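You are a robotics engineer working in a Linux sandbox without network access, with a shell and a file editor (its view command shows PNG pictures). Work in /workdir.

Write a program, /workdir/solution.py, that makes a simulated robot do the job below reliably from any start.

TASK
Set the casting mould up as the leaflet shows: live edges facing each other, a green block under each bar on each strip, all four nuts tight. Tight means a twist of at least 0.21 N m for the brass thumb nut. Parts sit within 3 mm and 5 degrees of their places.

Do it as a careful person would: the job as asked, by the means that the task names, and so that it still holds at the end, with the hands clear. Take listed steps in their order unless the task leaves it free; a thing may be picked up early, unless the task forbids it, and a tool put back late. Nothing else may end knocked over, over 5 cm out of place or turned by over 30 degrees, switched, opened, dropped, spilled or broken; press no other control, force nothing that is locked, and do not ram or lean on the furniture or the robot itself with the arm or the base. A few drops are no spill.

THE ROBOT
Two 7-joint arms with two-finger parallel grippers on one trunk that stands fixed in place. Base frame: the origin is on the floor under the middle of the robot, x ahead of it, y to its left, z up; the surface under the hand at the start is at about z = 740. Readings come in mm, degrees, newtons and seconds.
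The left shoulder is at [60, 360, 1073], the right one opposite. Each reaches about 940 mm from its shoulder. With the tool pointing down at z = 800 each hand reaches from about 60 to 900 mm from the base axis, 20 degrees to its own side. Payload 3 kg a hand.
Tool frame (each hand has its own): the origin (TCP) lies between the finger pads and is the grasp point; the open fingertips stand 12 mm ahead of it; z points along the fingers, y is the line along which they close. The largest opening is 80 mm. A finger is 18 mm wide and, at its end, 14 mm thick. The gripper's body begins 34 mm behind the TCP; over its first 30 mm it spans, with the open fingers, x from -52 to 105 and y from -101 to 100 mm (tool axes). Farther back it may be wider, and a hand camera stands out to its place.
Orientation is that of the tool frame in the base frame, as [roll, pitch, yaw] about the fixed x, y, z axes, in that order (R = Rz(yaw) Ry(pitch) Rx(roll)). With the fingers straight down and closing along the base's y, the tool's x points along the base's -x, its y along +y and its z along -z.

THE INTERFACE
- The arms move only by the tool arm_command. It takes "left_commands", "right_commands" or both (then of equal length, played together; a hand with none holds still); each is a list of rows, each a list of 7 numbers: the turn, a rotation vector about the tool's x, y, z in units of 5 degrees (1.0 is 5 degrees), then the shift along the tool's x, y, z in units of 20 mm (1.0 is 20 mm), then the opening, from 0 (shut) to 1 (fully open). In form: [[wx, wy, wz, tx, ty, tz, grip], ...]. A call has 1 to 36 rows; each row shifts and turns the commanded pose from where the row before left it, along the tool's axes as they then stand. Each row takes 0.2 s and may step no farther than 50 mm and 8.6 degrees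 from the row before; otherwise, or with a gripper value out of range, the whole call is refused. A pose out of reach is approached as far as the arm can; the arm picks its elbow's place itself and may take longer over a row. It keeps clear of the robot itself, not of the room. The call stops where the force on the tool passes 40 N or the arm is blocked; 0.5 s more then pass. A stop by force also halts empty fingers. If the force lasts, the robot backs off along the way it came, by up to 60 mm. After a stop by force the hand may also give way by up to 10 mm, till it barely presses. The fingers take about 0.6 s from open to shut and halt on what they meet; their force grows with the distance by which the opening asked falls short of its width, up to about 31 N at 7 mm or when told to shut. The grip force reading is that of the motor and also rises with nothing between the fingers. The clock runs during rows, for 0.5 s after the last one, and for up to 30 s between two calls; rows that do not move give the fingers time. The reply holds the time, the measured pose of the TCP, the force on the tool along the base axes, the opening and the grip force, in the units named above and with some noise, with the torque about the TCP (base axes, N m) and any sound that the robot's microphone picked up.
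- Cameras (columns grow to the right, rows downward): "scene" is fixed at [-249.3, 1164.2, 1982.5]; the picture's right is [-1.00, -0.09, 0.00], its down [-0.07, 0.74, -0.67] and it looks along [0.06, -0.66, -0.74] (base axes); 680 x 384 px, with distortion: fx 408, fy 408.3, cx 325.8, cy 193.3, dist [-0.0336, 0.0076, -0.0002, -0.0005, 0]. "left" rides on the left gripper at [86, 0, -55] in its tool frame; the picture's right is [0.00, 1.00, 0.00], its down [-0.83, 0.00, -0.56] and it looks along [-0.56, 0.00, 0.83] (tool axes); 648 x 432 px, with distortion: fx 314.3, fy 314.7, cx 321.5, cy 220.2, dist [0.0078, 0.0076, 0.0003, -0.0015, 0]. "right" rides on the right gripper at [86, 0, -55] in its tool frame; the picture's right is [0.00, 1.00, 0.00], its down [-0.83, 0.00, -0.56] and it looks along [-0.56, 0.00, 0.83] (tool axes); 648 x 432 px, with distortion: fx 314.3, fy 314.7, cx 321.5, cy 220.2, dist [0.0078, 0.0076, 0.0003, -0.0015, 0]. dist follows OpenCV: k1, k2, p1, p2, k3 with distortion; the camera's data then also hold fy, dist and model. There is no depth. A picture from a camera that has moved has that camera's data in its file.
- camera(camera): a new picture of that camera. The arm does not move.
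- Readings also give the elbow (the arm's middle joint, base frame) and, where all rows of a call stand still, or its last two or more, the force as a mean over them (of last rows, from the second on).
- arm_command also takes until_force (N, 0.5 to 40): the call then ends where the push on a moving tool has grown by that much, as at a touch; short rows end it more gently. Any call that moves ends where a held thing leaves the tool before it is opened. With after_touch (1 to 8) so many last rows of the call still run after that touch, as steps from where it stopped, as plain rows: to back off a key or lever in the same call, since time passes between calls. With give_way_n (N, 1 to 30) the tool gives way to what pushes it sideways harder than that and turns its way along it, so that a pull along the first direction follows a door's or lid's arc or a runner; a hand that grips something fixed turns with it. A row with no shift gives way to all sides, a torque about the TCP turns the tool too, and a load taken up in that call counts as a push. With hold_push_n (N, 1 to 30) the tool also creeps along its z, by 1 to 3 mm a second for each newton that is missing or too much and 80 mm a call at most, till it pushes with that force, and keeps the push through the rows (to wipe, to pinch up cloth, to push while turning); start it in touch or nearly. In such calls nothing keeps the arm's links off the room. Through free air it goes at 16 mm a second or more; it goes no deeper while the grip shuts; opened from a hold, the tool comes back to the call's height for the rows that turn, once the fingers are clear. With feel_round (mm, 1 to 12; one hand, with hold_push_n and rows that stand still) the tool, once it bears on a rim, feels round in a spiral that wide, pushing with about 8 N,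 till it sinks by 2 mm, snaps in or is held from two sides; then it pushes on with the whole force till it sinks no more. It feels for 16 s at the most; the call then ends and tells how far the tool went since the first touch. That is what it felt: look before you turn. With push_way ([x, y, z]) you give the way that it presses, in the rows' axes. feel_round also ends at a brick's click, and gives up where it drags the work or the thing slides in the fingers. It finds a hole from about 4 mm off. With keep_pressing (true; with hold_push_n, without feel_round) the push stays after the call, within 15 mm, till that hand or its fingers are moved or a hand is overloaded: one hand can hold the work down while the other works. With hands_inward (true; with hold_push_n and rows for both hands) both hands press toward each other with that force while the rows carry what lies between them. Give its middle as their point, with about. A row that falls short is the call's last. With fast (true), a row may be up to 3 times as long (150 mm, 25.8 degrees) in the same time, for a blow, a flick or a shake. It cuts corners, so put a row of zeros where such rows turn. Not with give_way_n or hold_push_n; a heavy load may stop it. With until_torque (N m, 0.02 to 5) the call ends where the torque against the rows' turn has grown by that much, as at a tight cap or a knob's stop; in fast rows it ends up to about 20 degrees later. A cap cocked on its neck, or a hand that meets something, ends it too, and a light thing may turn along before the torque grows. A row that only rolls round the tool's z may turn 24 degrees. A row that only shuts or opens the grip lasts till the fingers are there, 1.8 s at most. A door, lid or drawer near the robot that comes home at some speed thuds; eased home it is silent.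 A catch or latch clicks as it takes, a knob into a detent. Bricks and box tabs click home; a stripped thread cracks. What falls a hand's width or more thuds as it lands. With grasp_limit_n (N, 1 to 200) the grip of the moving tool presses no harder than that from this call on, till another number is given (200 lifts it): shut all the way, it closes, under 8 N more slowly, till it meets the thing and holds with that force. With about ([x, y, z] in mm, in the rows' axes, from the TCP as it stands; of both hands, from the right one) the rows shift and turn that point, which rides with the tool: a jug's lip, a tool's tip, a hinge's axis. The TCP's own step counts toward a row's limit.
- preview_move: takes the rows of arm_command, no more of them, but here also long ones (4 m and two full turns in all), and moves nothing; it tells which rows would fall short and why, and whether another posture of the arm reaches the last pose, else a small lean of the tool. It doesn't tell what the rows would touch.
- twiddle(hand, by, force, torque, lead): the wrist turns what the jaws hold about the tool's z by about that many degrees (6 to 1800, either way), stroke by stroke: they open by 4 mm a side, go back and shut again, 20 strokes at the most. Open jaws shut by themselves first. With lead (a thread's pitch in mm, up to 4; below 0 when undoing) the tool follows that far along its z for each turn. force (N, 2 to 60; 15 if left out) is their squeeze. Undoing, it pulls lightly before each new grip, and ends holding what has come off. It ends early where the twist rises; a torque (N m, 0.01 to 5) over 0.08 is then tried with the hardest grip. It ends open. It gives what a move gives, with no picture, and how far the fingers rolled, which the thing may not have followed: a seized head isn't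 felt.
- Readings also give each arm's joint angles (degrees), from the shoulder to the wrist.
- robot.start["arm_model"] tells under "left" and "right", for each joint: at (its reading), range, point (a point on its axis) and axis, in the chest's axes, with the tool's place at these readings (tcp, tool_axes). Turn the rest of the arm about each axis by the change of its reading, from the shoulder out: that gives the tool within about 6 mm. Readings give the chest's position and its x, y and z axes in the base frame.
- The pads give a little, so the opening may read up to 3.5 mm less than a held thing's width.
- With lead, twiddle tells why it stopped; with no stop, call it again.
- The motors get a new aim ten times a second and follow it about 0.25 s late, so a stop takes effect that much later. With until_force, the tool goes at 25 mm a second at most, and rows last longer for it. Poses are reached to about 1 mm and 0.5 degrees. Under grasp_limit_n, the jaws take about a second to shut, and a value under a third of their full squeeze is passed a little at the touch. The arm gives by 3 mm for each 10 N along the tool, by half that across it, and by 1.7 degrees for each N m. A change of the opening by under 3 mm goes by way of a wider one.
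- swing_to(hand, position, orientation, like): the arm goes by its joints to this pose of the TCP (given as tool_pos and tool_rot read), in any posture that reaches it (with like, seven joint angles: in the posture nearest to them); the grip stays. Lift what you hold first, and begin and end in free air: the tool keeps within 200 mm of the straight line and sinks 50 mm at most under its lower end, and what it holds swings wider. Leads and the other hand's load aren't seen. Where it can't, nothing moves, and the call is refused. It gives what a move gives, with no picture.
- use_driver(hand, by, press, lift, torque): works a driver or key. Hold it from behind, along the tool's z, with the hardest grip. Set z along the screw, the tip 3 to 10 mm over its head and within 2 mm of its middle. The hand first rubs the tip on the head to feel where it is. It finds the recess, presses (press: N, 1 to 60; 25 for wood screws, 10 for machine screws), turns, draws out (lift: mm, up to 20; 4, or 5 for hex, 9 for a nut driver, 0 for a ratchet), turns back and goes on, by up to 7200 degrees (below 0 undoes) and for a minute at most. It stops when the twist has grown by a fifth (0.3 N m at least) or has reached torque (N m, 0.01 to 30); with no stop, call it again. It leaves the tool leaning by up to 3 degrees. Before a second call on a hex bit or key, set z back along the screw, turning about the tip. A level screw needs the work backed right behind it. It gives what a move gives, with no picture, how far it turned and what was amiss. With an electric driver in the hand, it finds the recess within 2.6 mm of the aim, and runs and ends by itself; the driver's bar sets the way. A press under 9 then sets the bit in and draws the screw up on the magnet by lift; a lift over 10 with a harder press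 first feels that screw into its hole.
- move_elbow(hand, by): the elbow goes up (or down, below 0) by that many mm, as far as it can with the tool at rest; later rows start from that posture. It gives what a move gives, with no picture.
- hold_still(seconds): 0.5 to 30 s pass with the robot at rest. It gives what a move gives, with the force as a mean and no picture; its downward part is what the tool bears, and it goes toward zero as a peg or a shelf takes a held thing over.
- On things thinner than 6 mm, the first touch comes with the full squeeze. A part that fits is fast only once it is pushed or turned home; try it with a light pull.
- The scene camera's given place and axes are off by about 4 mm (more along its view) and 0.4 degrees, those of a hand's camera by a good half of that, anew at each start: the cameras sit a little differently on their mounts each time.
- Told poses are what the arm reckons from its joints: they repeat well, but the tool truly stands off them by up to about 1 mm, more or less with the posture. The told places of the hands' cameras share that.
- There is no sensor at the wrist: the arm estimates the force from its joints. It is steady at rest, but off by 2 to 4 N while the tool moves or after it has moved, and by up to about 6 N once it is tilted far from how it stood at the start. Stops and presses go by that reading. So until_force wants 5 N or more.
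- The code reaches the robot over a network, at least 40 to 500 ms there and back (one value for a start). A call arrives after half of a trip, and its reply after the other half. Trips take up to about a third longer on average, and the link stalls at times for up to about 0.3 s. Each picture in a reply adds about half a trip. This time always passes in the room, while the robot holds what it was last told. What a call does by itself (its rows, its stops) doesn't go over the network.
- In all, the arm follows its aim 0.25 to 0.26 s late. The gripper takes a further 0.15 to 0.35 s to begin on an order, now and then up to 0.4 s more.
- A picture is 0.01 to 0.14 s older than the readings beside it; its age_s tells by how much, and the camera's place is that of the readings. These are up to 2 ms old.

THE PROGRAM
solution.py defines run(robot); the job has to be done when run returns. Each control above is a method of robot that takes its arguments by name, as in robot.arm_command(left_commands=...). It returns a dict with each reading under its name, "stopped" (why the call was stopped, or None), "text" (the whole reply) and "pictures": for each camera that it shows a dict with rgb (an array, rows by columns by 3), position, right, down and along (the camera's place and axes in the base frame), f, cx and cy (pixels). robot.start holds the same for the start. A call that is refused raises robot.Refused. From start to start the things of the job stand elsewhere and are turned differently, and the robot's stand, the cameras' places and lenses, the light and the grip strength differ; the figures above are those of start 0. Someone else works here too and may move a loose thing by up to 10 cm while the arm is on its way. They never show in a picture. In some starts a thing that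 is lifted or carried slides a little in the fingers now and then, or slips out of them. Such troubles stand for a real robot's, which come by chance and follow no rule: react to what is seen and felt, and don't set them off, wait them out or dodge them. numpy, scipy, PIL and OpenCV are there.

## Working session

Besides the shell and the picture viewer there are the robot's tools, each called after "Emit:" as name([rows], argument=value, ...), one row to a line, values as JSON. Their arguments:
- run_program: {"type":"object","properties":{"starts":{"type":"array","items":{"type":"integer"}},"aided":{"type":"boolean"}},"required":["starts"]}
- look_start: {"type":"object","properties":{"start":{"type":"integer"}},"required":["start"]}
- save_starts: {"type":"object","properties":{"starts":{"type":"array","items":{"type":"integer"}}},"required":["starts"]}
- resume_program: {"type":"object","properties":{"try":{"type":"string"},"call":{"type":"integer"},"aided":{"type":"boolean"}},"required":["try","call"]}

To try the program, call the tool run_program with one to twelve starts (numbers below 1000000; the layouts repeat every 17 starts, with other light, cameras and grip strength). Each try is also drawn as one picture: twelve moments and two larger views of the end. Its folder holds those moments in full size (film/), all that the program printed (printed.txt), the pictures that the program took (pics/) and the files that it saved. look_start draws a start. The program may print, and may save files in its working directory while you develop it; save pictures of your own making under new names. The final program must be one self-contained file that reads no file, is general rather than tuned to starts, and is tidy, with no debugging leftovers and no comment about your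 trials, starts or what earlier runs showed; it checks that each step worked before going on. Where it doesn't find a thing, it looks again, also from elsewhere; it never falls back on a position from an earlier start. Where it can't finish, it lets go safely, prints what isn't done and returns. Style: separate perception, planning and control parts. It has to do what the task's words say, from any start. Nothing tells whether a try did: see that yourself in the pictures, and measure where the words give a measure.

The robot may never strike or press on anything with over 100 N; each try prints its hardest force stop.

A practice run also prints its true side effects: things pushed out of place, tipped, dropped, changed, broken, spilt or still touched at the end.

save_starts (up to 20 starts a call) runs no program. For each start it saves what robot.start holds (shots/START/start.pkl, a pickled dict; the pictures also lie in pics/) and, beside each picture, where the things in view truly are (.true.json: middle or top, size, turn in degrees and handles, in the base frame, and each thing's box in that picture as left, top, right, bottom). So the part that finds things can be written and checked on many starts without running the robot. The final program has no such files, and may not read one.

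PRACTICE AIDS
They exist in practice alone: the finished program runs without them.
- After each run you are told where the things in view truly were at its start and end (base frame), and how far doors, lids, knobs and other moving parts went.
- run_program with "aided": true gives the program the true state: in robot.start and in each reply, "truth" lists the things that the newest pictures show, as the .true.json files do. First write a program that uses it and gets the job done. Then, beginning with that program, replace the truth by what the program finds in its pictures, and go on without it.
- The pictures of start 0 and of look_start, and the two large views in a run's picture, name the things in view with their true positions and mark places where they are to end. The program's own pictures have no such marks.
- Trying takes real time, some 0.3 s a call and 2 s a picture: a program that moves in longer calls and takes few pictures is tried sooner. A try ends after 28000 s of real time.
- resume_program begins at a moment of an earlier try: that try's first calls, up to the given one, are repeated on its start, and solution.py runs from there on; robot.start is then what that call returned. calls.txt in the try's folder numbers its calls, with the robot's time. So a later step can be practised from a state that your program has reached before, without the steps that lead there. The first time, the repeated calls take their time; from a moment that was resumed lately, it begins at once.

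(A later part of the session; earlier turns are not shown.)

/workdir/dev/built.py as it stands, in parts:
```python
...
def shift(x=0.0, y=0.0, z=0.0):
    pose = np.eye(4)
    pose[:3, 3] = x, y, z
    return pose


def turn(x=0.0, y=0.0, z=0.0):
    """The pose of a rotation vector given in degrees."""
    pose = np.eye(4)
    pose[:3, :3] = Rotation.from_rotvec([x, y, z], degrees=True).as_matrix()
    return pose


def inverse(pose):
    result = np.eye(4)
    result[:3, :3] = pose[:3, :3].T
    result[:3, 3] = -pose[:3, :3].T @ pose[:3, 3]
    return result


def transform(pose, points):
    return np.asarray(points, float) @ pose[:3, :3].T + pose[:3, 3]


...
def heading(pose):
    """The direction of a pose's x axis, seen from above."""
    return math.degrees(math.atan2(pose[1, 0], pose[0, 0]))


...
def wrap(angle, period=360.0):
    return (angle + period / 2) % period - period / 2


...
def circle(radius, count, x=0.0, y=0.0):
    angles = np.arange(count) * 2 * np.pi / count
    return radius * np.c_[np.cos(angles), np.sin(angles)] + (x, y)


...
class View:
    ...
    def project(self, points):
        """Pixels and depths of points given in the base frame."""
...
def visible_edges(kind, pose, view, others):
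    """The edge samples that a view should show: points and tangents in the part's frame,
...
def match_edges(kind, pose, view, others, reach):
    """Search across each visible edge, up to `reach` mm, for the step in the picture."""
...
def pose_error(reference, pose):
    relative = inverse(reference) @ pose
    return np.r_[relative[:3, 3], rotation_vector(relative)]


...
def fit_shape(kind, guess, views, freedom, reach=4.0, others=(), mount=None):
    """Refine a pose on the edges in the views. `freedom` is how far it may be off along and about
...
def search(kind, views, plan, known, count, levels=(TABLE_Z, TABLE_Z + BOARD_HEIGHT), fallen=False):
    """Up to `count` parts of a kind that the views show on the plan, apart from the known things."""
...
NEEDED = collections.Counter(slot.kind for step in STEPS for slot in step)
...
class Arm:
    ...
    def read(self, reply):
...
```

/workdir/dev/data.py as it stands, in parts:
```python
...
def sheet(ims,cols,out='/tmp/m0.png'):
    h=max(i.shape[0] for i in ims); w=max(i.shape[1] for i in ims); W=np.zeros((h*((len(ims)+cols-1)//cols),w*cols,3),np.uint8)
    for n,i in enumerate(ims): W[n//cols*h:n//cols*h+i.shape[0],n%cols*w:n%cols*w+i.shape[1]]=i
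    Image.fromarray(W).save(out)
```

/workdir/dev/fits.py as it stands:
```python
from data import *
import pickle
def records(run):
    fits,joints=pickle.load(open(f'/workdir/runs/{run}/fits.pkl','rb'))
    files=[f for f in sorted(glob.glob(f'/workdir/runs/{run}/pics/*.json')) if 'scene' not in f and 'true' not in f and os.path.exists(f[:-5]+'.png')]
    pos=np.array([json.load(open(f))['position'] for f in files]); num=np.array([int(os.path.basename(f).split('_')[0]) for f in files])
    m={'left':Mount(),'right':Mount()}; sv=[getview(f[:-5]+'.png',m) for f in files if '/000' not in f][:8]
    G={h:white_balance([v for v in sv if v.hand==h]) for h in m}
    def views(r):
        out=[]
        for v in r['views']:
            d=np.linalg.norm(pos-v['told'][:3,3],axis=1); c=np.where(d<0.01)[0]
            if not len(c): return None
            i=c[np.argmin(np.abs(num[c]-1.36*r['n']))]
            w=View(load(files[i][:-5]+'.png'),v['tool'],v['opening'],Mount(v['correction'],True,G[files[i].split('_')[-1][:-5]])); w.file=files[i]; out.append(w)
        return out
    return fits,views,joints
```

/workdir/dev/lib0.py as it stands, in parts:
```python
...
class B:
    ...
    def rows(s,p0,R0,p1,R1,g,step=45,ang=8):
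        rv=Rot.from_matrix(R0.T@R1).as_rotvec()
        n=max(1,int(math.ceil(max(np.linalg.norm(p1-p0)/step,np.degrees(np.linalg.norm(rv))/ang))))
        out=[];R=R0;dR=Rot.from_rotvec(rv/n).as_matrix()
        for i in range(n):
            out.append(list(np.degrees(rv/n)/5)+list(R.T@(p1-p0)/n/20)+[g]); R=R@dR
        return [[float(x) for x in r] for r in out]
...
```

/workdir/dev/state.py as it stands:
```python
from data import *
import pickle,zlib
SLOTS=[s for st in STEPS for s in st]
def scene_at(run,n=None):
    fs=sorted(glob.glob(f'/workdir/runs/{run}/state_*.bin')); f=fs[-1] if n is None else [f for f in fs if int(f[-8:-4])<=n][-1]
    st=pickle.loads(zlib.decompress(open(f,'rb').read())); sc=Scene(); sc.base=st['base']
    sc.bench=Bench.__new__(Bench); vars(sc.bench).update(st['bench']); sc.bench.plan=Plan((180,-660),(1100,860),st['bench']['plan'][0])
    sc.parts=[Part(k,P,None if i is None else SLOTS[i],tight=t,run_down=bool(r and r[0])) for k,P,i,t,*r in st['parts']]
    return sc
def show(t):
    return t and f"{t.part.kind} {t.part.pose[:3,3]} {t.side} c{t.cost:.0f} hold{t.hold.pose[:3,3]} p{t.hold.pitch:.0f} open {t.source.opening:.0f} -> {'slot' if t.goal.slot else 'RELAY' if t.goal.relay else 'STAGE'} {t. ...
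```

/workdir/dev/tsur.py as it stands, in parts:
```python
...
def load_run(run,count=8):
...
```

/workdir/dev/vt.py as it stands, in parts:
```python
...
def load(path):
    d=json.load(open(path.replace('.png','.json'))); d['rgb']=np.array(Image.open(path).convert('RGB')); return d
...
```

```bash
cd /workdir && for s in 35 37 43 44; do echo == $s; awk '/plan long wall/{p=1} /plan short wall/{p=0} p' runs/032_start$s/printed.txt | grep -E "held long|lower gap|press|sits long|sit right|base |fingers|HEARD" | sed -e 's/in tool \[[^]]*\]//; s/stopped in row.*//; s/  */ /g' | cut -c1-135 | head -42; done
```

```text
== 35
[124|212] lower gap -0.1 xy [-0.3 -0.4] F [-1.5 0. 0.1] T [-0.7 -1. -0.2] 
[129|218] held long wall s0.75 n24 d(tool)[-0. -0.1 0.5] rot[-0. 0.6 0. ] ERR[-0.5 -0.2 0.7] t0
[131|220] held long wall s0.75 n24 d(tool)[-0. -0.1 0.4] rot[-0.1 0.4 0.1] ERR[-0.6 -0.4 1. ] t1
[133|224] lower gap 0.3 xy [ 0.9 -0.1] F [-2. -0.5 -1.6] T [-0.8 -2.5 -0.8] 
[135|226] lower gap 1.5 xy [ 1. -0.1] F [-1.5 -0.8 2.8] T [-3.9 -0.8 1.3] 
[150|252] lower gap 0.1 xy [-0.3 -0.8] F [0.6 1. 1.1] T [-1.9 -0.4 3.2] 
[155|259] held long wall s0.75 n21 d(tool)[ 0. -0.4 0.4] rot[-0.4 0.7 -0.2] ERR[ 1.2 -0.8 0.3] t0
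[155|259] base [533.4 -26.6 758. ] h-90.4 t0.2 d [-0.9 1.9 0. -0.1] ERR[ 1.4 0.4 -0. ] t0
[157|261] held long wall s0.76 n22 d(tool)[-0. 0. 0.1] rot[ 0. 0. -0.1] ERR[ 1.1 -1.1 1.1] t1
[157|261] base [533.4 -24.7 758.1] h-90.4 t0.2 d [-1.9 -0.1 0.1 0. ] ERR[1.4 2.3 0.1] t0
[159|265] lower gap 0.0 xy [-0. -0.4] F [ 0.2 -0.5 -1.7] T [-0.8 -1.5 3.3] 
[161|268] lower gap 3.1 xy [0.1 0.1] F [-0.3 -0.7 -0.7] T [ 2.5 -2. 2.9] 
[162|270] press [0.5 0.5 2. ] F [-0.7 0.6 6.6] T [ 2.1 -1.5 2. ] 
[163|272] press [-0.1 -1.3 1.9] F [-4. -4.1 6.2] T [ 2.9 -2.7 -0.1] 
[164|274] press [-0.8 0.1 1.9] F [-6.2 -0.9 6.3] T [ 2.2 -1.8 -0.5] 
[165|275] press [-0.3 1.1 1.9] F [-3.1 1.7 5.4] T [-0.3 -2.7 2.4] 
[166|277] press [1.1 0.1 1.8] F [-1.1 1.1 5.6] T [ 0.3 -2.1 -0.4] 
[167|278] press [ 2.2 -1.4 1.8] F [ 0. -1.3 5.9] T [ 1.2 -3.2 2.1] 
[168|280] press [ 1.4 -1.3 2.1] F [-0.5 -2.3 6.3] T [ 0.9 -3.2 1.7] 
[169|282] press [ 0.1 -1.1 2. ] F [-3.8 -3.4 7.1] T [ 1.7 -2. -1.7] 
[170|283] press [-1.2 0.2 2. ] F [-5.7 0.2 4.9] T [ 1.5 -1.4 -1.8] 
[171|285] press [-1.4 0.7 1.7] F [-8.3 -0.2 7.6] T [ 0.3 0.6 -0.3] 
[172|286] press [-0.7 1.3 1.9] F [-2.8 3. 5.8] T [ 0.6 -0.3 -2.5] 
[173|288] press [0.5 0.5 1.7] F [-0.4 1.6 5.5] T [ 1.1 -1.3 0. ] 
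[174|289] press [ 1.5 -0.1 1.6] F [0.9 0.5 5.5] T [ 1.1 -1.4 0.8] 
[175|291] press [ 2.1 -1.7 1.6] F [ 2.4 -2.9 6.1] T [ 2.2 -2.3 -2. ] 
[176|292] press [ 2. -1.4 1.7] F [ 0.9 -3.6 7. ] T [ 3.5 -3. -0.5] 
[177|294] press [ 0.7 -0.9 1.9] F [ 0.8 -0.5 4. ] T [ 2.1 -2.4 0.5] 
[186|304] base [533.9 -26.5 757.8] h-90.4 t0.1 d [ 1.7 0.6 -0.3 -0. ] ERR[ 1.9 0.5 -0.2] t0
[186|304] sits long wall False [-3. 56.2 17.6] h0.0 t1.4
a long wall doesn't sit right
[186|304] sits long wall True [ 0.1 -55.4 14.9] h-180.0 t0.4
[195|317] lower gap -0.5 xy [ 0.1 -0.1] F [0.2 0.1 0.5] T [-1.5 1. 2.5] 
[200|322] held long wall s0.74 n20 d(tool)[-0. -0.4 0.4] rot[-0.4 0.7 -0.2] ERR[ 0.1 -2.2 0. ] t1
[202|323] held long wall s0.74 n20 d(tool)[-0. 0.2 0.2] rot[0.2 0.2 0. ] ERR[ 0.7 -1.3 0.3] t1
[202|323] base [533.3 -24.6 757.8] h-90.4 t0.2 d [-1.9 -0.5 0.1 0. ] ERR[ 1.3 2.4 -0.2] t0
[204|327] lower gap -0.2 xy [0.3 0.1] F [ 1.2 -1.1 -0.8] T [2.3 2. 2.5] 
[206|330] lower gap 5.5 xy [ 0.7 -0. ] F [-0.1 -0.6 -1. ] T [ 0.3 -0.6 3.9] 
[207|332] press [0.5 0.1 2.3] F [ 1.3 -0.8 5.3] T [3. 0. 3.6] 
[208|334] press [-0.4 1.3 2.3] F [-2.1 -0.2 6.5] T [2.3 1.3 1.5] 
[209|335] press [-1.2 1. 2.2] F [-1.4 0.6 6.2] T [0.6 1.5 3. ] 
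[210|336] press [-0.7 1.2 2.1] F [0.2 1.1 5.8] T [0.2 0.4 4.6] 
== 37
[132|205] lower gap 0.3 xy [0.9 0.5] F [-0.1 0.5 1.7] T [-1.6 -0.3 1.6] 
[137|211] held long wall s0.82 n27 d(tool)[0. 1.3 0.5] rot[ 1.4 0.4 -0.1] ERR[-0.8 1.8 0.2] t2
[137|211] base [529.1 26.9 757.6] h-89.2 t0.1 d [ 0. 0.9 -0.2 0.1] ERR[ 1.1 -0.1 -0.4] t0
[139|213] held long wall s0.77 n27 d(tool)[-0. -0.2 0.1] rot[-0.2 0.1 -0. ] ERR[-0.7 1.9 0.2] t1
[141|216] lower gap 0.1 xy [-0.3 0.6] F [-0.3 0.9 -1.1] T [-0.4 -0.6 -0.2] 
[143|219] lower gap 0.8 xy [0.3 0. ] F [-1.1 1. 4.7] T [ 1. -0.7 2.3] 
[154|234] lower gap 0.6 xy [0.8 0.6] F [0.4 1.4 1.2] T [-1.6 -0.6 0.3] 
[159|240] held long wall s0.77 n30 d(tool)[0. 0.9 6. ] rot[-1. 0.1 -0.3] ERR[-0.5 0.8 3.4] t0
[161|242] held long wall s0.77 n30 d(tool)[-0. 0. -0.] rot[-0. 0.1 -0. ] ERR[-0.7 0.6 3. ] t1
[163|245] lower gap 0.0 xy [-0.3 0.2] F [ 0.2 1.5 -0.1] T [-1.1 0. -0.2] 
[165|248] lower gap 1.5 xy [0.1 0.4] F [-0.6 -0.1 2.4] T [ 1.8 -0.4 0.8] 
[173|256] sits long wall True [ -0.7 -55.7 14.3] h179.8 t0.2
[173|256] sits long wall False [-1.5 56.6 17.3] h-0.4 t1.7
a long wall doesn't sit right
[182|268] lower gap 0.9 xy [0.1 0.7] F [0.1 1.1 2.2] T [-1.1 0.1 -0.2] 
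[187|273] held long wall s0.76 n25 d(tool)[0. 1.2 0.3] rot[-1.2 -0.2 -0.1] ERR[0.5 1.9 1.8] t1
[189|275] held long wall s0.76 n26 d(tool)[-0. -0.3 0. ] rot[0.3 0.3 0. ] ERR[0.9 1. 2.4] t1
[191|278] lower gap 0.7 xy [-0.1 0.8] F [ 0.3 0.8 -0.8] T [-2.1 0.7 0.6] 
[193|281] lower gap 0.9 xy [0.3 1. ] F [-0.1 0.7 -0.7] T [-1.4 0.1 1.8] 
[201|289] base [528.2 27.2 757.9] h-89.3 t0.1 d [ 0.6 -0.3 0.3 0. ] ERR[ 0.2 0.2 -0.1] t0
[201|289] sits long wall True [ -0.7 -55.7 14.4] h179.8 t0.3
[201|289] sits long wall True [-0.6 56.7 14.4] h-0.2 t1.1
== 43
[107|158] lower gap -0.1 xy [0. 0.1] F [0.4 2.2 1.5] T [-1.5 2.1 1.7] 
[112|164] held long wall s0.69 n24 d(tool)[0. 0.1 0.3] rot[-0.3 0.4 -0. ] ERR[ 0.8 -0.5 0.3] t0
[114|166] held long wall s0.71 n25 d(tool)[ 0. -0.2 0. ] rot[-0.4 -0.1 0. ] ERR[ 0.3 -0.5 0.2] t1
[116|169] lower gap 0.1 xy [0.2 0.2] F [-1.1 1.7 -1.5] T [-1.6 -0.2 2. ] 
[118|172] lower gap 3.9 xy [1. 0.3] F [-1.3 1. 0. ] T [-3.4 -0.4 2.2] 
[119|173] press [ 0.7 -1.9 2.5] F [-0.6 -0.4 5.7] T [-6.4 -0.1 2.8] 
[120|175] press [ 0.6 -0.1 2.6] F [-0.4 4.2 6.2] T [-5.7 1.2 1.6] 
[121|177] press [ 1.2 -1.6 2.6] F [2.4 0.8 4.9] T [-2.6 0. 2.7] 
[122|178] press [ 0.8 -2.5 2.7] F [-1.1 0.5 8.8] T [-6.2 0. 2.7] 
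[123|179] press [-0.4 -1.6 2.5] F [-0.3 2.3 5.7] T [-1. -1.3 0.1] 
[124|181] press [-0.9 -0.5 2.5] F [-2.1 4.3 6.9] T [-5. -0.4 0.2] 
[125|182] press [-0.3 -0.2 2.6] F [0.4 3.1 3.6] T [-0.5 -1.5 3.3] 
[126|184] press [ 0.7 -0.3 2.7] F [1.2 3.5 5.5] T [-4.6 -1.2 0.7] 
[127|185] press [ 1.8 -1.4 2.6] F [ 2.6 -0.4 7.1] T [ 1.6 -0.9 4.7] 
[128|186] press [ 2.1 -1.7 2.7] F [ 4.2 -0.1 6.9] T [-5.2 -2.2 2.4] 
[129|188] press [ 1.2 -2.3 2.6] F [ 2. -0.9 6.1] T [-4.2 -1.2 0.2] 
[130|189] press [-0.1 -1.8 2.6] F [0.2 0.7 5.7] T [ 2.5 -1.2 1.6] 
[131|190] press [-1.1 -1. 2.6] F [-3.9 2.8 5.7] T [-1.4 0.6 2. ] 
[132|192] press [-1.4 -0.2 2.5] F [-4. 1.9 5.8] T [-5. 0.3 -0.6] 
[133|193] press [-0.8 -0.4 2.6] F [-4. 3.7 7.9] T [4. 0. 3.8] 
[134|194] press [-0.2 -0.2 2.7] F [-1. 3.6 6.6] T [-1.4 -0.7 4.1] 
[146|209] lower gap -0.0 xy [-0.3 -0.1] F [-0.4 0.6 0. ] T [-1.6 -0.9 -0.7] 
[151|215] held long wall s0.76 n25 d(tool)[-0. -0. 0.3] rot[ 0.1 -0.3 0. ] ERR[-0.1 -0.2 -0.1] t1
[153|217] held long wall s0.75 n24 d(tool)[-0. -0.2 0.2] rot[ 0.3 -0.1 -0.1] ERR[ 0. -0.1 0.5] t1
[155|220] lower gap 0.1 xy [-0.6 -0. ] F [-0.6 1.7 -0.8] T [-1.7 -0.9 1.4] 
[157|223] lower gap 1.3 xy [-0.6 0.3] F [0.7 2.4 0.4] T [-3.4 -2.7 0.2] 
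[165|230] sits long wall True [ 0.6 56. 14.1] h-0.1 t0.6
[165|230] sits long wall False [ 3.2 -55.7 17.6] h179.8 t1.6
a long wall doesn't sit right
[174|241] lower gap 0.5 xy [-0.3 0.2] F [-1.4 1.7 1.2] T [-1.7 -0.7 2.2] 
[179|245] held long wall s0.74 n26 d(tool)[ 0. -0.2 -0.2] rot[-0.7 -0.3 0. ] ERR[-0.6 -0.5 1.4] t1
[181|247] held long wall s0.69 n25 d(tool)[-0. 0.1 -0.1] rot[-0.1 -0.2 -0.1] ERR[-0.5 -1. 0.9] t0
[183|250] lower gap 0.6 xy [-0.3 -0.3] F [-0.6 2.1 -0.6] T [ 0.1 -1.3 0.4] 
[185|252] lower gap 0.7 xy [-0.5 -0.5] F [ 0.6 1.8 -0.6] T [-1.2 -1.6 4.2] 
[193|260] sits long wall True [ 0.4 56.1 13.9] h-0.1 t0.7
[193|260] sits long wall True [ 0.4 -56.4 14.4] h-180.0 t0.1
== 44
[155|268] lower gap -0.8 xy [ 0.5 -0.5] F [ 0.3 -0.2 2.9] T [ 0.8 0.6 -0.3] 
[160|275] held long wall s0.69 n24 d(tool)[0. 0.1 0.4] rot[-0.2 -0.5 -0.1] ERR[ 0. -0.2 0.5] t0
[162|277] held long wall s0.69 n24 d(tool)[-0. -0.1 0.3] rot[-0. -0.3 -0. ] ERR[-0.6 0.3 0.7] t1
[164|281] lower gap 0.5 xy [ 0.3 -0.2] F [-0.5 -0.4 0.3] T [-0.3 0.4 -0.3] 
[166|284] lower gap 1.2 xy [ 0.3 -0.4] F [ 0.5 -1. 2.1] T [-2.6 2.3 -3. ] 
[177|303] lower gap -0.0 xy [1.1 0.1] F [ 1.3 -2. 4.1] T [ 2. 2. -1.7] 
[183|316] held long wall s0.80 n28 d(tool)[-0.1 -0.4 0.3] rot[-0.3 -0.1 0.5] ERR[-1.4 1.2 0.1] t1
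[183|316] base [483.7 196. 757.3] h-92.2 t0.0 d [-0.7 0.1 0. -0. ] ERR[-0.3 1. -0.7] t0
[185|318] held long wall s0.84 n31 d(tool)[-0. 0.2 0.3] rot[ 0.4 -0.3 -0.1] ERR[-0.2 0. 0.9] t1
[187|321] lower gap 0.1 xy [-0.3 0.1] F [ 0.9 -0.5 0.9] T [-2.2 1.6 -1.5] 
[189|325] lower gap 1.4 xy [ 0.1 -0.1] F [ 0.3 -2.4 1. ] T [ 5. 2.2 -0.6] 
[197|334] sits long wall True [-0.2 56.7 14.7] h-0.1 t0.7
[197|334] sits long wall False [ -2. -56.1 17.9] h179.8 t1.5
a long wall doesn't sit right
[206|347] lower gap -0.3 xy [-0.2 0.2] F [ 0.6 -0.9 1.3] T [ 0.1 2.3 -2.8] 
[211|352] held long wall s0.76 n26 d(tool)[0. 0.2 0.1] rot[0.2 0.1 0. ] ERR[ 0.2 -0.1 1.5] t0
[213|354] held long wall s0.76 n26 d(tool)[ 0. -0.1 0.1] rot[-0. 0.1 -0. ] ERR[ 0.8 -0.3 1.3] t1
[213|354] base [483.6 191.7 757.4] h-92.2 t0.0 d [ 4.1 0.1 0.2 -0. ] ERR[-0.4 -3.3 -0.6] t0
[215|357] lower gap -0.5 xy [-0.1 -0.3] F [ 0.9 -1.3 0.8] T [ 0.6 1.8 -0.4] 
[217|360] lower gap 3.4 xy [ 0.3 -0.7] F [ 1.8 -1.3 0.1] T [-0.9 1.9 -1. ] 
[218|362] press [-0.3 -0.4 2.1] F [ 1.3 -3.1 4.2] T [-3.6 1.5 -1.7] 
[219|365] press [ 0.6 -0.3 2.3] F [2.3 1.1 4.1] T [-4.8 0.7 -2.1] 
[220|366] press [ 0.7 -0.9 2.4] F [ 3. -2.2 6.3] T [-3. -0.3 -1.6] 
[221|368] press [ 0.2 -1.1 2.4] F [ 0.9 -2.2 4.7] T [-2.4 -0.1 0.1] 
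[222|369] press [-1. -0.3 2.3] F [-0.6 -1.5 5.6] T [-1.5 0.7 -1.7] 
[223|371] press [-1.3 0.1 2.3] F [-0.5 0.8 6.6] T [-2.7 1.2 -2.3] 
[224|372] press [-0.7 -0.1 2.4] F [-0.4 1.1 3.9] T [-5.5 1.7 -0.5] 
[225|374] press [0. 0.6 2.4] F [2.4 1.5 4.6] T [-2.2 1.3 -3.3] 
[226|375] press [ 1. -0.7 2.5] F [ 6.7 -0.1 5.8] T [-1.8 1.4 -3.9] 
[227|377] press [ 1.4 -1.4 2.5] F [ 6.6 -2.9 5.8] T [-2.8 0.3 -1.8] 
[228|378] press [ 0.7 -1.1 2.3] F [ 4. -2. 7.3] T [-1.8 1.4 -3.9] 
[229|380] press [-1.1 -1.2 2.3] F [ 2.2 -3. 5.3] T [-0.2 2.1 -1.5] 
[230|382] press [-1.5 0.1 2.3] F [ 0.5 -1.8 5.5] T [-1.3 3.2 -2.2] 
[231|383] press [-2.2 0.3 2.3] F [-2.4 2.1 5. ] T [-4.1 3.8 -4.1] 
[232|385] press [-1.9 0.2 2.6] F [-4.5 2.5 7.9] T [-2.3 1.6 -1.5] 
[233|386] press [-0.6 0.5 2.3] F [-2.1 -1.8 6.4] T [-1.4 1.9 0.1] 
[242|396] base [484. 195.5 757.4] h-92.1 t0.1 d [-3.8 0.2 -0. 0.1] ERR[-0. 0.5 -0.6] t0
[242|396] sits long wall True [ 0.1 56.7 14.9] h-0.1 t1.1
[242|396] sits long wall False [ 2.8 -56.6 18. ] h180.0 t1.6
a long wall doesn't sit right
[251|409] lower gap -0.5 xy [-0.5 -0.1] F [ 1.3 -1.1 2.3] T [-0.2 2.6 -2.3] 
[277|468] base [482.2 193.5 757. ] h-92.3 t0.1 d [ 2.1 -1.7 -0.4 -0.1] ERR[-1.8 -1.5 -1. ] t0
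```

```bash
cd /workdir/dev && cat > t36.py <<'E'
from fits import *
from state import scene_at
import collections,multiprocessing as mp
def cases(run):
    F,V,_=records(run); out=[]
    for i,r in enumerate(F):
        if r['what']!='held': continue
        vs=V(r); tb=[t for t in r['truth'] or [] if t['name']=='mould base']
        if not vs or not tb: continue
        sc=scene_at(run,r['n']); base=r['others'][0][1]
        seated=[(p.kind,base@inverse(sc.base)@p.pose) for p in sc.parts if p.slot]
        T=shift(*tb[0]['centre'][:2],758)@turn(z=heading(base)+wrap(tb[0]['yaw']-heading(base),180))
        out.append(dict(run=run,n=r['n'],kind=r['kind'],v=vs[0],base=base,others=seated+[(r['kind'],r['fit'])],T=T,second=i>0 and F[i-1]['what']=='held' and F[i-1]['n']==r['n']-2))
    return out
if __name__=='__main__':
    ims=[]
    for a in sys.argv[1:]:
        run,n=a.split('@'); c=[c for c in cases(run) if c['n']==int(n)][0]; v=c['v']
        f=fit_shape('base',c['base'],[v],(3,3,.5,.05,.05,1.5),3.0,c['others'])
        print(a,'guess',pose_error(c['T'],c['base']),'fit',pose_error(c['T'],f.pose),f'sup {f.support:.2f} n{f.count}',f.spread)
        m=match_edges('base',c['base'],v,c['others'],3.0); im=cv2.resize(v.pixels,None,fx=1.5,fy=1.5,interpolation=cv2.INTER_CUBIC)
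        for u,p,w in zip(v.project(transform(c['base'],m.points))[0],m.pixels,m.weights):
            cv2.circle(im,tuple(((u+.5)*1.5).astype(int)),1,(255,0,255),-1)
            if w>.15: cv2.circle(im,tuple(((p+.5)*1.5).astype(int)),2,(0,255,0),1)
        ims.append(im)
    sheet(ims,2)
E
python3 t36.py 032_start35@155 032_start35@157 032_start44@211 032_start44@213
```

```text
032_start35@155 guess [ 0.5  -0.49 -0.07  0.15 -0.01 -0.3 ] fit [-0.39  1.43 -0.01  0.15 -0.01 -0.42] sup 0.87 n27 [0.65 0.15 0.48 0.05 0.05 0.1 ]
032_start35@157 guess [-0.38  1.43 -0.01  0.15 -0.01 -0.42] fit [-2.26  1.38  0.07  0.15 -0.01 -0.4 ] sup 0.87 n13 [1.08 0.18 0.48 0.05 0.05 0.11]
032_start44@211 guess [-0.54 -0.18 -0.77 -0.03 -0.   -0.16] fit [-0.8  -0.32 -0.75 -0.03 -0.   -0.15] sup 0.88 n29 [0.68 0.14 0.49 0.05 0.05 0.09]
032_start44@213 guess [-0.79 -0.32 -0.75 -0.03 -0.   -0.15] fit [ 3.31 -0.26 -0.59 -0.03 -0.01 -0.18] sup 0.70 n14 [0.93 0.18 0.49 0.05 0.05 0.11]
```

View /tmp/m0.png

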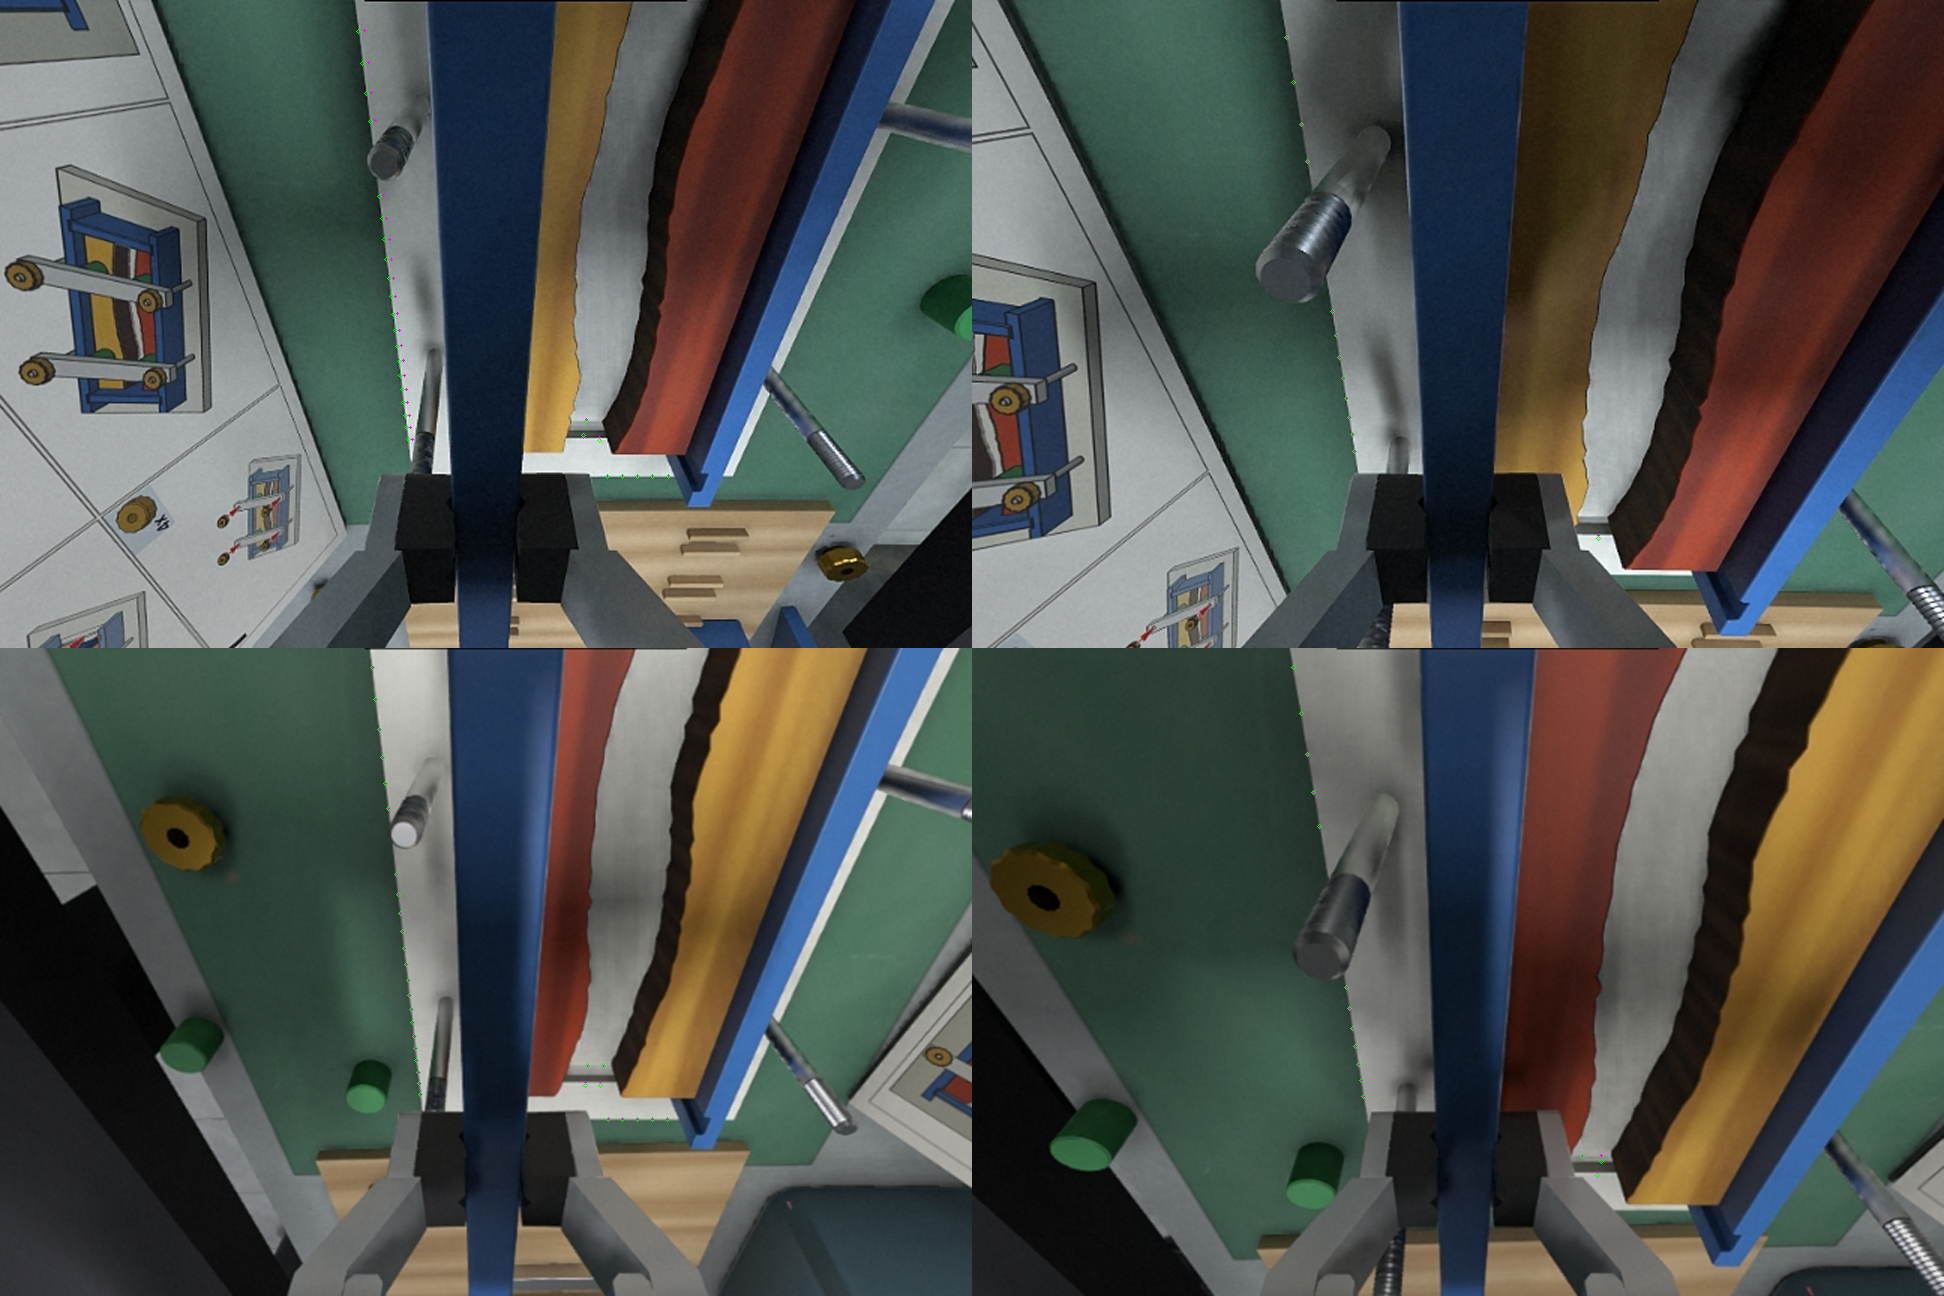

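```bash
cd /workdir/dev && cat > t37.py <<'E'
from t36 import *
def one(run):
    out=[]
    for c in cases(run):
        v=c['v']; t=visible_edges('base',c['base'],v,c['others'])[1]; nl=int((np.abs(t[:,0])>.8).sum()); nc=len(t)-nl
        f=fit_shape('base',c['base'],[v],(3,3,.5,.05,.05,1.5),3.0,c['others'])
        g=fit_shape('base',c['base'],[v],(3,3,.1,.05,.05,1.5),3.0,c['others'])
        out.append((c['kind'],c['second'],nl,nc,pose_error(c['T'],c['base']),pose_error(c['T'],f.pose),f.support,run,c['n'],pose_error(c['T'],g.pose)))
    return out
runs=[r for r in sorted(os.listdir('../runs')) if r[:3] in('031','032')]
with mp.Pool(2) as p: R=sum(p.map(one,runs,1),[])
pickle.dump(R,open('/tmp/t37.pkl','wb'))
for k in NEEDED:
    for s in (False,True):
        a=[r for r in R if r[0]==k and r[1]==s]
        if a: print(f'{k:12s}',s,len(a),'nl',np.percentile([r[2] for r in a],(0,10,50)),'nc',np.percentile([r[3] for r in a],(0,10,50)),*[f'{n} {np.sqrt(np.mean(np.array([r[i] for r in a])[:,[0,1,2,5]]**2,0))}' for n,i in (('guess',4),('fit',5),('fixz',9))])
for ax,cnt in ((0,3),(1,2)):
    for lo,hi in ((0,2),(2,4),(4,6),(6,9),(9,14),(14,200)):
        a=[r for r in R if lo<=r[cnt]<hi]
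        if a: print(ax,lo,hi,len(a),'guess',np.sqrt(np.mean([r[4][ax]**2 for r in a])).round(2),'fit',np.sqrt(np.mean([r[5][ax]**2 for r in a])).round(2),'max',np.max([abs(r[5][ax]) for r in a]).round(1))
E
python3 t37.py
```

```text
yellow strip False 20 nl [20.  27.3 36.5] nc [4.  4.  7.5] guess [0.54 0.8  0.56 0.28] fit [0.8  0.67 0.43 0.31] fixz [0.81 0.73 0.53 0.31]
yellow strip True 20 nl [25.  25.9 28. ] nc [0. 1. 2.] guess [0.8  0.67 0.43 0.31] fit [0.78 0.67 0.52 0.29] fixz [1.05 0.69 0.43 0.32]
red strip    False 20 nl [24.  38.5 66.5] nc [2.  2.  6.5] guess [0.66 0.94 0.45 0.29] fit [0.57 0.86 0.44 0.32] fixz [0.69 0.87 0.44 0.32]
red strip    True 20 nl [26.  28.  59.5] nc [0. 0. 1.] guess [0.56 0.87 0.44 0.32] fit [0.57 0.86 0.57 0.3 ] fixz [1.55 0.92 0.47 0.3 ]
long wall    False 46 nl [20. 20. 41.] nc [ 7.   8.  11.5] guess [0.61 0.67 0.46 0.28] fit [0.7  0.7  0.44 0.26] fixz [0.73 0.7  0.45 0.26]
long wall    True 45 nl [ 9. 12. 13.] nc [1.  2.4 6. ] guess [0.68 0.7  0.45 0.26] fit [1.   0.62 0.46 0.27] fixz [1.05 0.62 0.45 0.28]
short wall   False 34 nl [0. 1. 1.] nc [21. 21. 22.] guess [0.73 0.81 0.39 0.25] fit [0.72 0.89 0.42 0.26] fixz [0.72 0.9  0.39 0.26]
short wall   True 34 nl [0. 0. 0.] nc [16.  17.  17.5] guess [0.72 0.88 0.42 0.26] fit [0.77 0.85 0.42 0.27] fixz [0.77 0.85 0.42 0.27]
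block        False 71 nl [0. 0. 0.] nc [ 0. 13. 14.] guess [0.87 0.76 0.43 0.3 ] fit [0.89 0.71 0.44 0.31] fixz [0.9  0.71 0.43 0.31]
block        True 70 nl [0. 0. 0.] nc [12. 13. 14.] guess [0.87 0.75 0.44 0.31] fit [0.9  0.75 0.44 0.32] fixz [0.9  0.75 0.44 0.32]
bar          False 32 nl [0. 0. 0.] nc [14. 15. 16.] guess [0.7  0.92 0.44 0.3 ] fit [0.87 0.89 0.44 0.32] fixz [0.87 0.89 0.44 0.32]
nut          False 62 nl [10. 11. 12.] nc [0.  0.  2.5] guess [0.94 0.93 0.46 0.32] fit [0.97 0.69 0.45 0.31] fixz [0.98 0.69 0.46 0.31]
0 0 2 45 guess 1.09 fit 1.23 max 4.3
0 2 4 42 guess 0.62 fit 0.83 max 3.3
0 4 6 27 guess 0.6 fit 0.81 max 2.5
0 6 9 36 guess 0.67 fit 0.67 max 2.3
0 9 14 109 guess 0.75 fit 0.79 max 2.1
0 14 200 215 guess 0.77 fit 0.81 max 2.1
1 0 2 147 guess 0.74 fit 0.74 max 2.2
1 2 4 2 guess 0.62 fit 0.57 max 0.7
1 9 14 67 guess 0.96 fit 0.76 max 2.1
1 14 200 258 guess 0.8 fit 0.76 max 2.5
```

```bash
cd /workdir/dev && cat > t38.py <<'E'
from t36 import *
import re
R=pickle.load(open('/tmp/t37.pkl','rb')); rows=[]
for run in sorted({r[7] for r in R}):
    txt=open(f'../runs/{run}/printed.txt').read(); cal={}
    for h,p in re.findall(r'cal (left|right) True \[([^\]]*)\]',txt): cal[h]=np.array(p.split(),float)
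    F,V,J=records(run); tb=[t for t in F[0]['truth'] if t['name']=='mould base']
    st=scene_at(run,60 if run!='x' else 0) if 0 else None
    T0=[P for k,P,_ in __import__('tsur').load_run(run,8)[1] if k=='base'][0]
    Rm=turn(z=float(re.search(r'cal left True \[[^\]]*\] h(\S+)',txt).group(1)))[:3,:3]
    for r in R:
        if r[7]!=run: continue
        h=[j[1] for j in J if j[0]<=r[8]][-1]; o=[x for x in cal if x!=h][0]
        for ax,cnt in ((0,3),(1,2)):
            if r[cnt]>=9: rows.append((r[5][ax],(Rm.T@(cal[h]-T0[:3,3]))[ax],(Rm.T@(cal[o]-T0[:3,3]))[ax]))
a=np.array(rows); print(len(a),'raw',a[:,0].std(),'minus own',(a[:,0]-a[:,1]).std(),'minus other',(a[:,0]-a[:,2]).std(), np.percentile(abs(a[:,0]-a[:,1]),[50,90,99]),np.percentile(abs(a[:,0]-a[:,2]),[50,90,99]))
E
python3 t38.py; cd ..; awk '/plan nut/{p=1} p' runs/032_start35/printed.txt | grep -vE "roll|close|take|confirm" | sed -e 's/in tool \[[^]]*\]//; s/stopped in row.*//; s/  */ /g' | cut -c1-140 | head -70
```

```text
649 raw 0.7685217339269028 minus own 0.5928470621370597 minus other 1.1021847739273758 [0.32 0.97 1.68] [0.77 1.82 2.6 ]
[496|764] plan nut [705.7 275.6 748.1] h-90.3 t4.3 left c6 hold[0. 0. 8.5] p0 tw[7.3 0. 0. ] -> slot [457. 29.2 823.7]
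[504|782] plan nut [705.4 276.7 747.8] h-90.5 t1.9 left c6 hold[0. 0. 8.5] p0 tw[6.9 0. 0. ] -> slot [457. 29.2 823.7]
[507|789] lower gap 0.2 xy [0.2 0.8] F [0.1 0.7 1.5] T [-2. 1.1 1.1] 
[512|795] held nut s0.82 n41 d(tool)[-0.2 -0.1 -0.2] rot[-0. 0.4 -0. ] ERR[ 0.4 -0.6 -0.5] t0
[512|795] base [531.6 -26.2 758.2] h-90.4 t0.2 d [-0.1 -2.2 -0.2 0. ] ERR[-0.4 0.8 0.2] t0
[514|799] lower gap 0.4 xy [ 0.5 -0.2] F [-0.7 -0.3 1.5] T [ 0.3 -0.6 -0.1] 
[536|878] plan nut [443. 371.6 756.9] h-90.3 t3.3 left c7 hold[ 0. 0. 13.] p0 tw[-2. -0. -0.] -> slot [453.9 -80.6 823.4]
[538|884] SWING left [2.6, -6.0, 36.4, 125.9, 4.4, 59.0, 36.8]
[544|892] plan nut [442.1 371.9 756.8] h-90.4 t2.2 left c7 hold[ 0. 0. 13.] p0 tw[-2.2 -0. -0. ] -> slot [453.9 -80.6 823.4]
[547|901] lower gap 0.4 xy [1.1 0.4] F [-0.7 -0.3 1.1] T [-0.5 0.5 -0.3] 
[552|907] held nut s0.85 n40 d(tool)[-0.1 0.1 0.1] rot[-0.1 0.4 0. ] ERR[-110.5 0.4 -30.9] t0
[554|911] lower gap 0.7 xy [-0.1 0.2] F [-1.8 0.1 2.6] T [ 0.4 -0.9 0.2] 
[576|991] plan nut [320.9 227. 747.8] h-90.3 t2.1 right c8 hold[0. 0. 8.5] p0 tw[46.2 0. 0. ] -> slot [608.2 -82.2 823.9]
[584|1007] plan nut [322.6 227.4 747.9] h-90.7 t3.1 right c8 hold[0. 0. 8.5] p0 tw[45.9 0. 0. ] -> slot [608.2 -82.2 823.9]
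[587|1014] lower gap 0.6 xy [0.2 0.2] F [ 0.3 -0.5 -0.9] T [1.2 2.1 2.2] 
[592|1021] held nut s0.84 n39 d(tool)[-0.1 -0.4 -0.3] rot[ 0.3 0.3 -0. ] ERR[ 0.1 -1.4 -0.4] t0
[592|1021] base [533.1 -24.9 758.2] h-91.0 t0.2 d [-1.3 1. 0. -0.3] ERR[2.1 0.1 0.2] t0
[594|1025] lower gap 0.1 xy [-0.1 -0.9] F [-0.2 0.6 0.8] T [-0.7 -0.6 1.4] 
[597|1035] STOP 
the fingers have lost a nut on its stud
[608|1049] base [533.2 -25.5 757.7] h-91.1 t0.1 d [ 0.4 -0.5 -0.4 0. ] ERR[ 2.2 -0.5 -0.3] t0
[610|1056] lower gap -0.3 xy [ 0.4 -0.3] F [-0.7 0.7 1.3] T [-1.7 -0.1 2.5] 
[651|1166] base [533.8 -25.6 758.1] h-91.2 t0.1 d [ 0.1 0.6 0.5 -0.1] ERR[1.8 0.4 0.1] t0
[654|1173] base [533.5 -26.2 758.1] h-91.2 t0.1 d [ 0.7 -0.3 0. -0. ] ERR[ 1.5 -0.2 0.1] t0
[656|1178] lower gap -0.5 xy [0.3 0.4] F [0. 0.3 0.5] T [ 0.5 -0.4 2.8] 
[669|1202] plan nut [631.7 440.7 748.2] h-90.3 t5.1 left c8 hold[0. 0. 8.5] p0 tw[104.2 0. -0. ] -> slot [611.5 27.1 823.8]
[677|1214] plan nut [631.7 442. 747.7] h-91.2 t1.7 left c8 hold[0. 0. 8.5] p0 tw[103.1 0. -0. ] -> slot [611.5 27.1 823.8]
[680|1223] lower gap 0.6 xy [0.8 0.2] F [-1.4 -0.8 0.8] T [ 1.4 -1.1 -0.1] 
[685|1231] held nut s0.84 n38 d(tool)[ 0.2 -0.2 0.5] rot[ 0.2 0.5 -0. ] ERR[-0.8 -0.5 0.5] t0
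[685|1231] base [531.6 -26.2 758.2] h-91.0 t0.1 d [-0. -1.8 0. 0.2] ERR[-0.4 -0.2 0.2] t0
[687|1235] lower gap 0.7 xy [0.1 0.2] F [-2.2 -0.5 0.1] T [-0.9 -2.2 -0.3] 
[734|1359] lower gap 0.2 xy [ 0.1 -0. ] F [-1.9 0.1 0.1] T [-0.6 -2.4 0. ] 
[748|1385] SWING left [1.5, -6.1, 37.5, 125.9, 4.1, 59.1, 36.8]
The mould is set up and all four nuts are tight.
[756|1403] END 14:00:26
 
```

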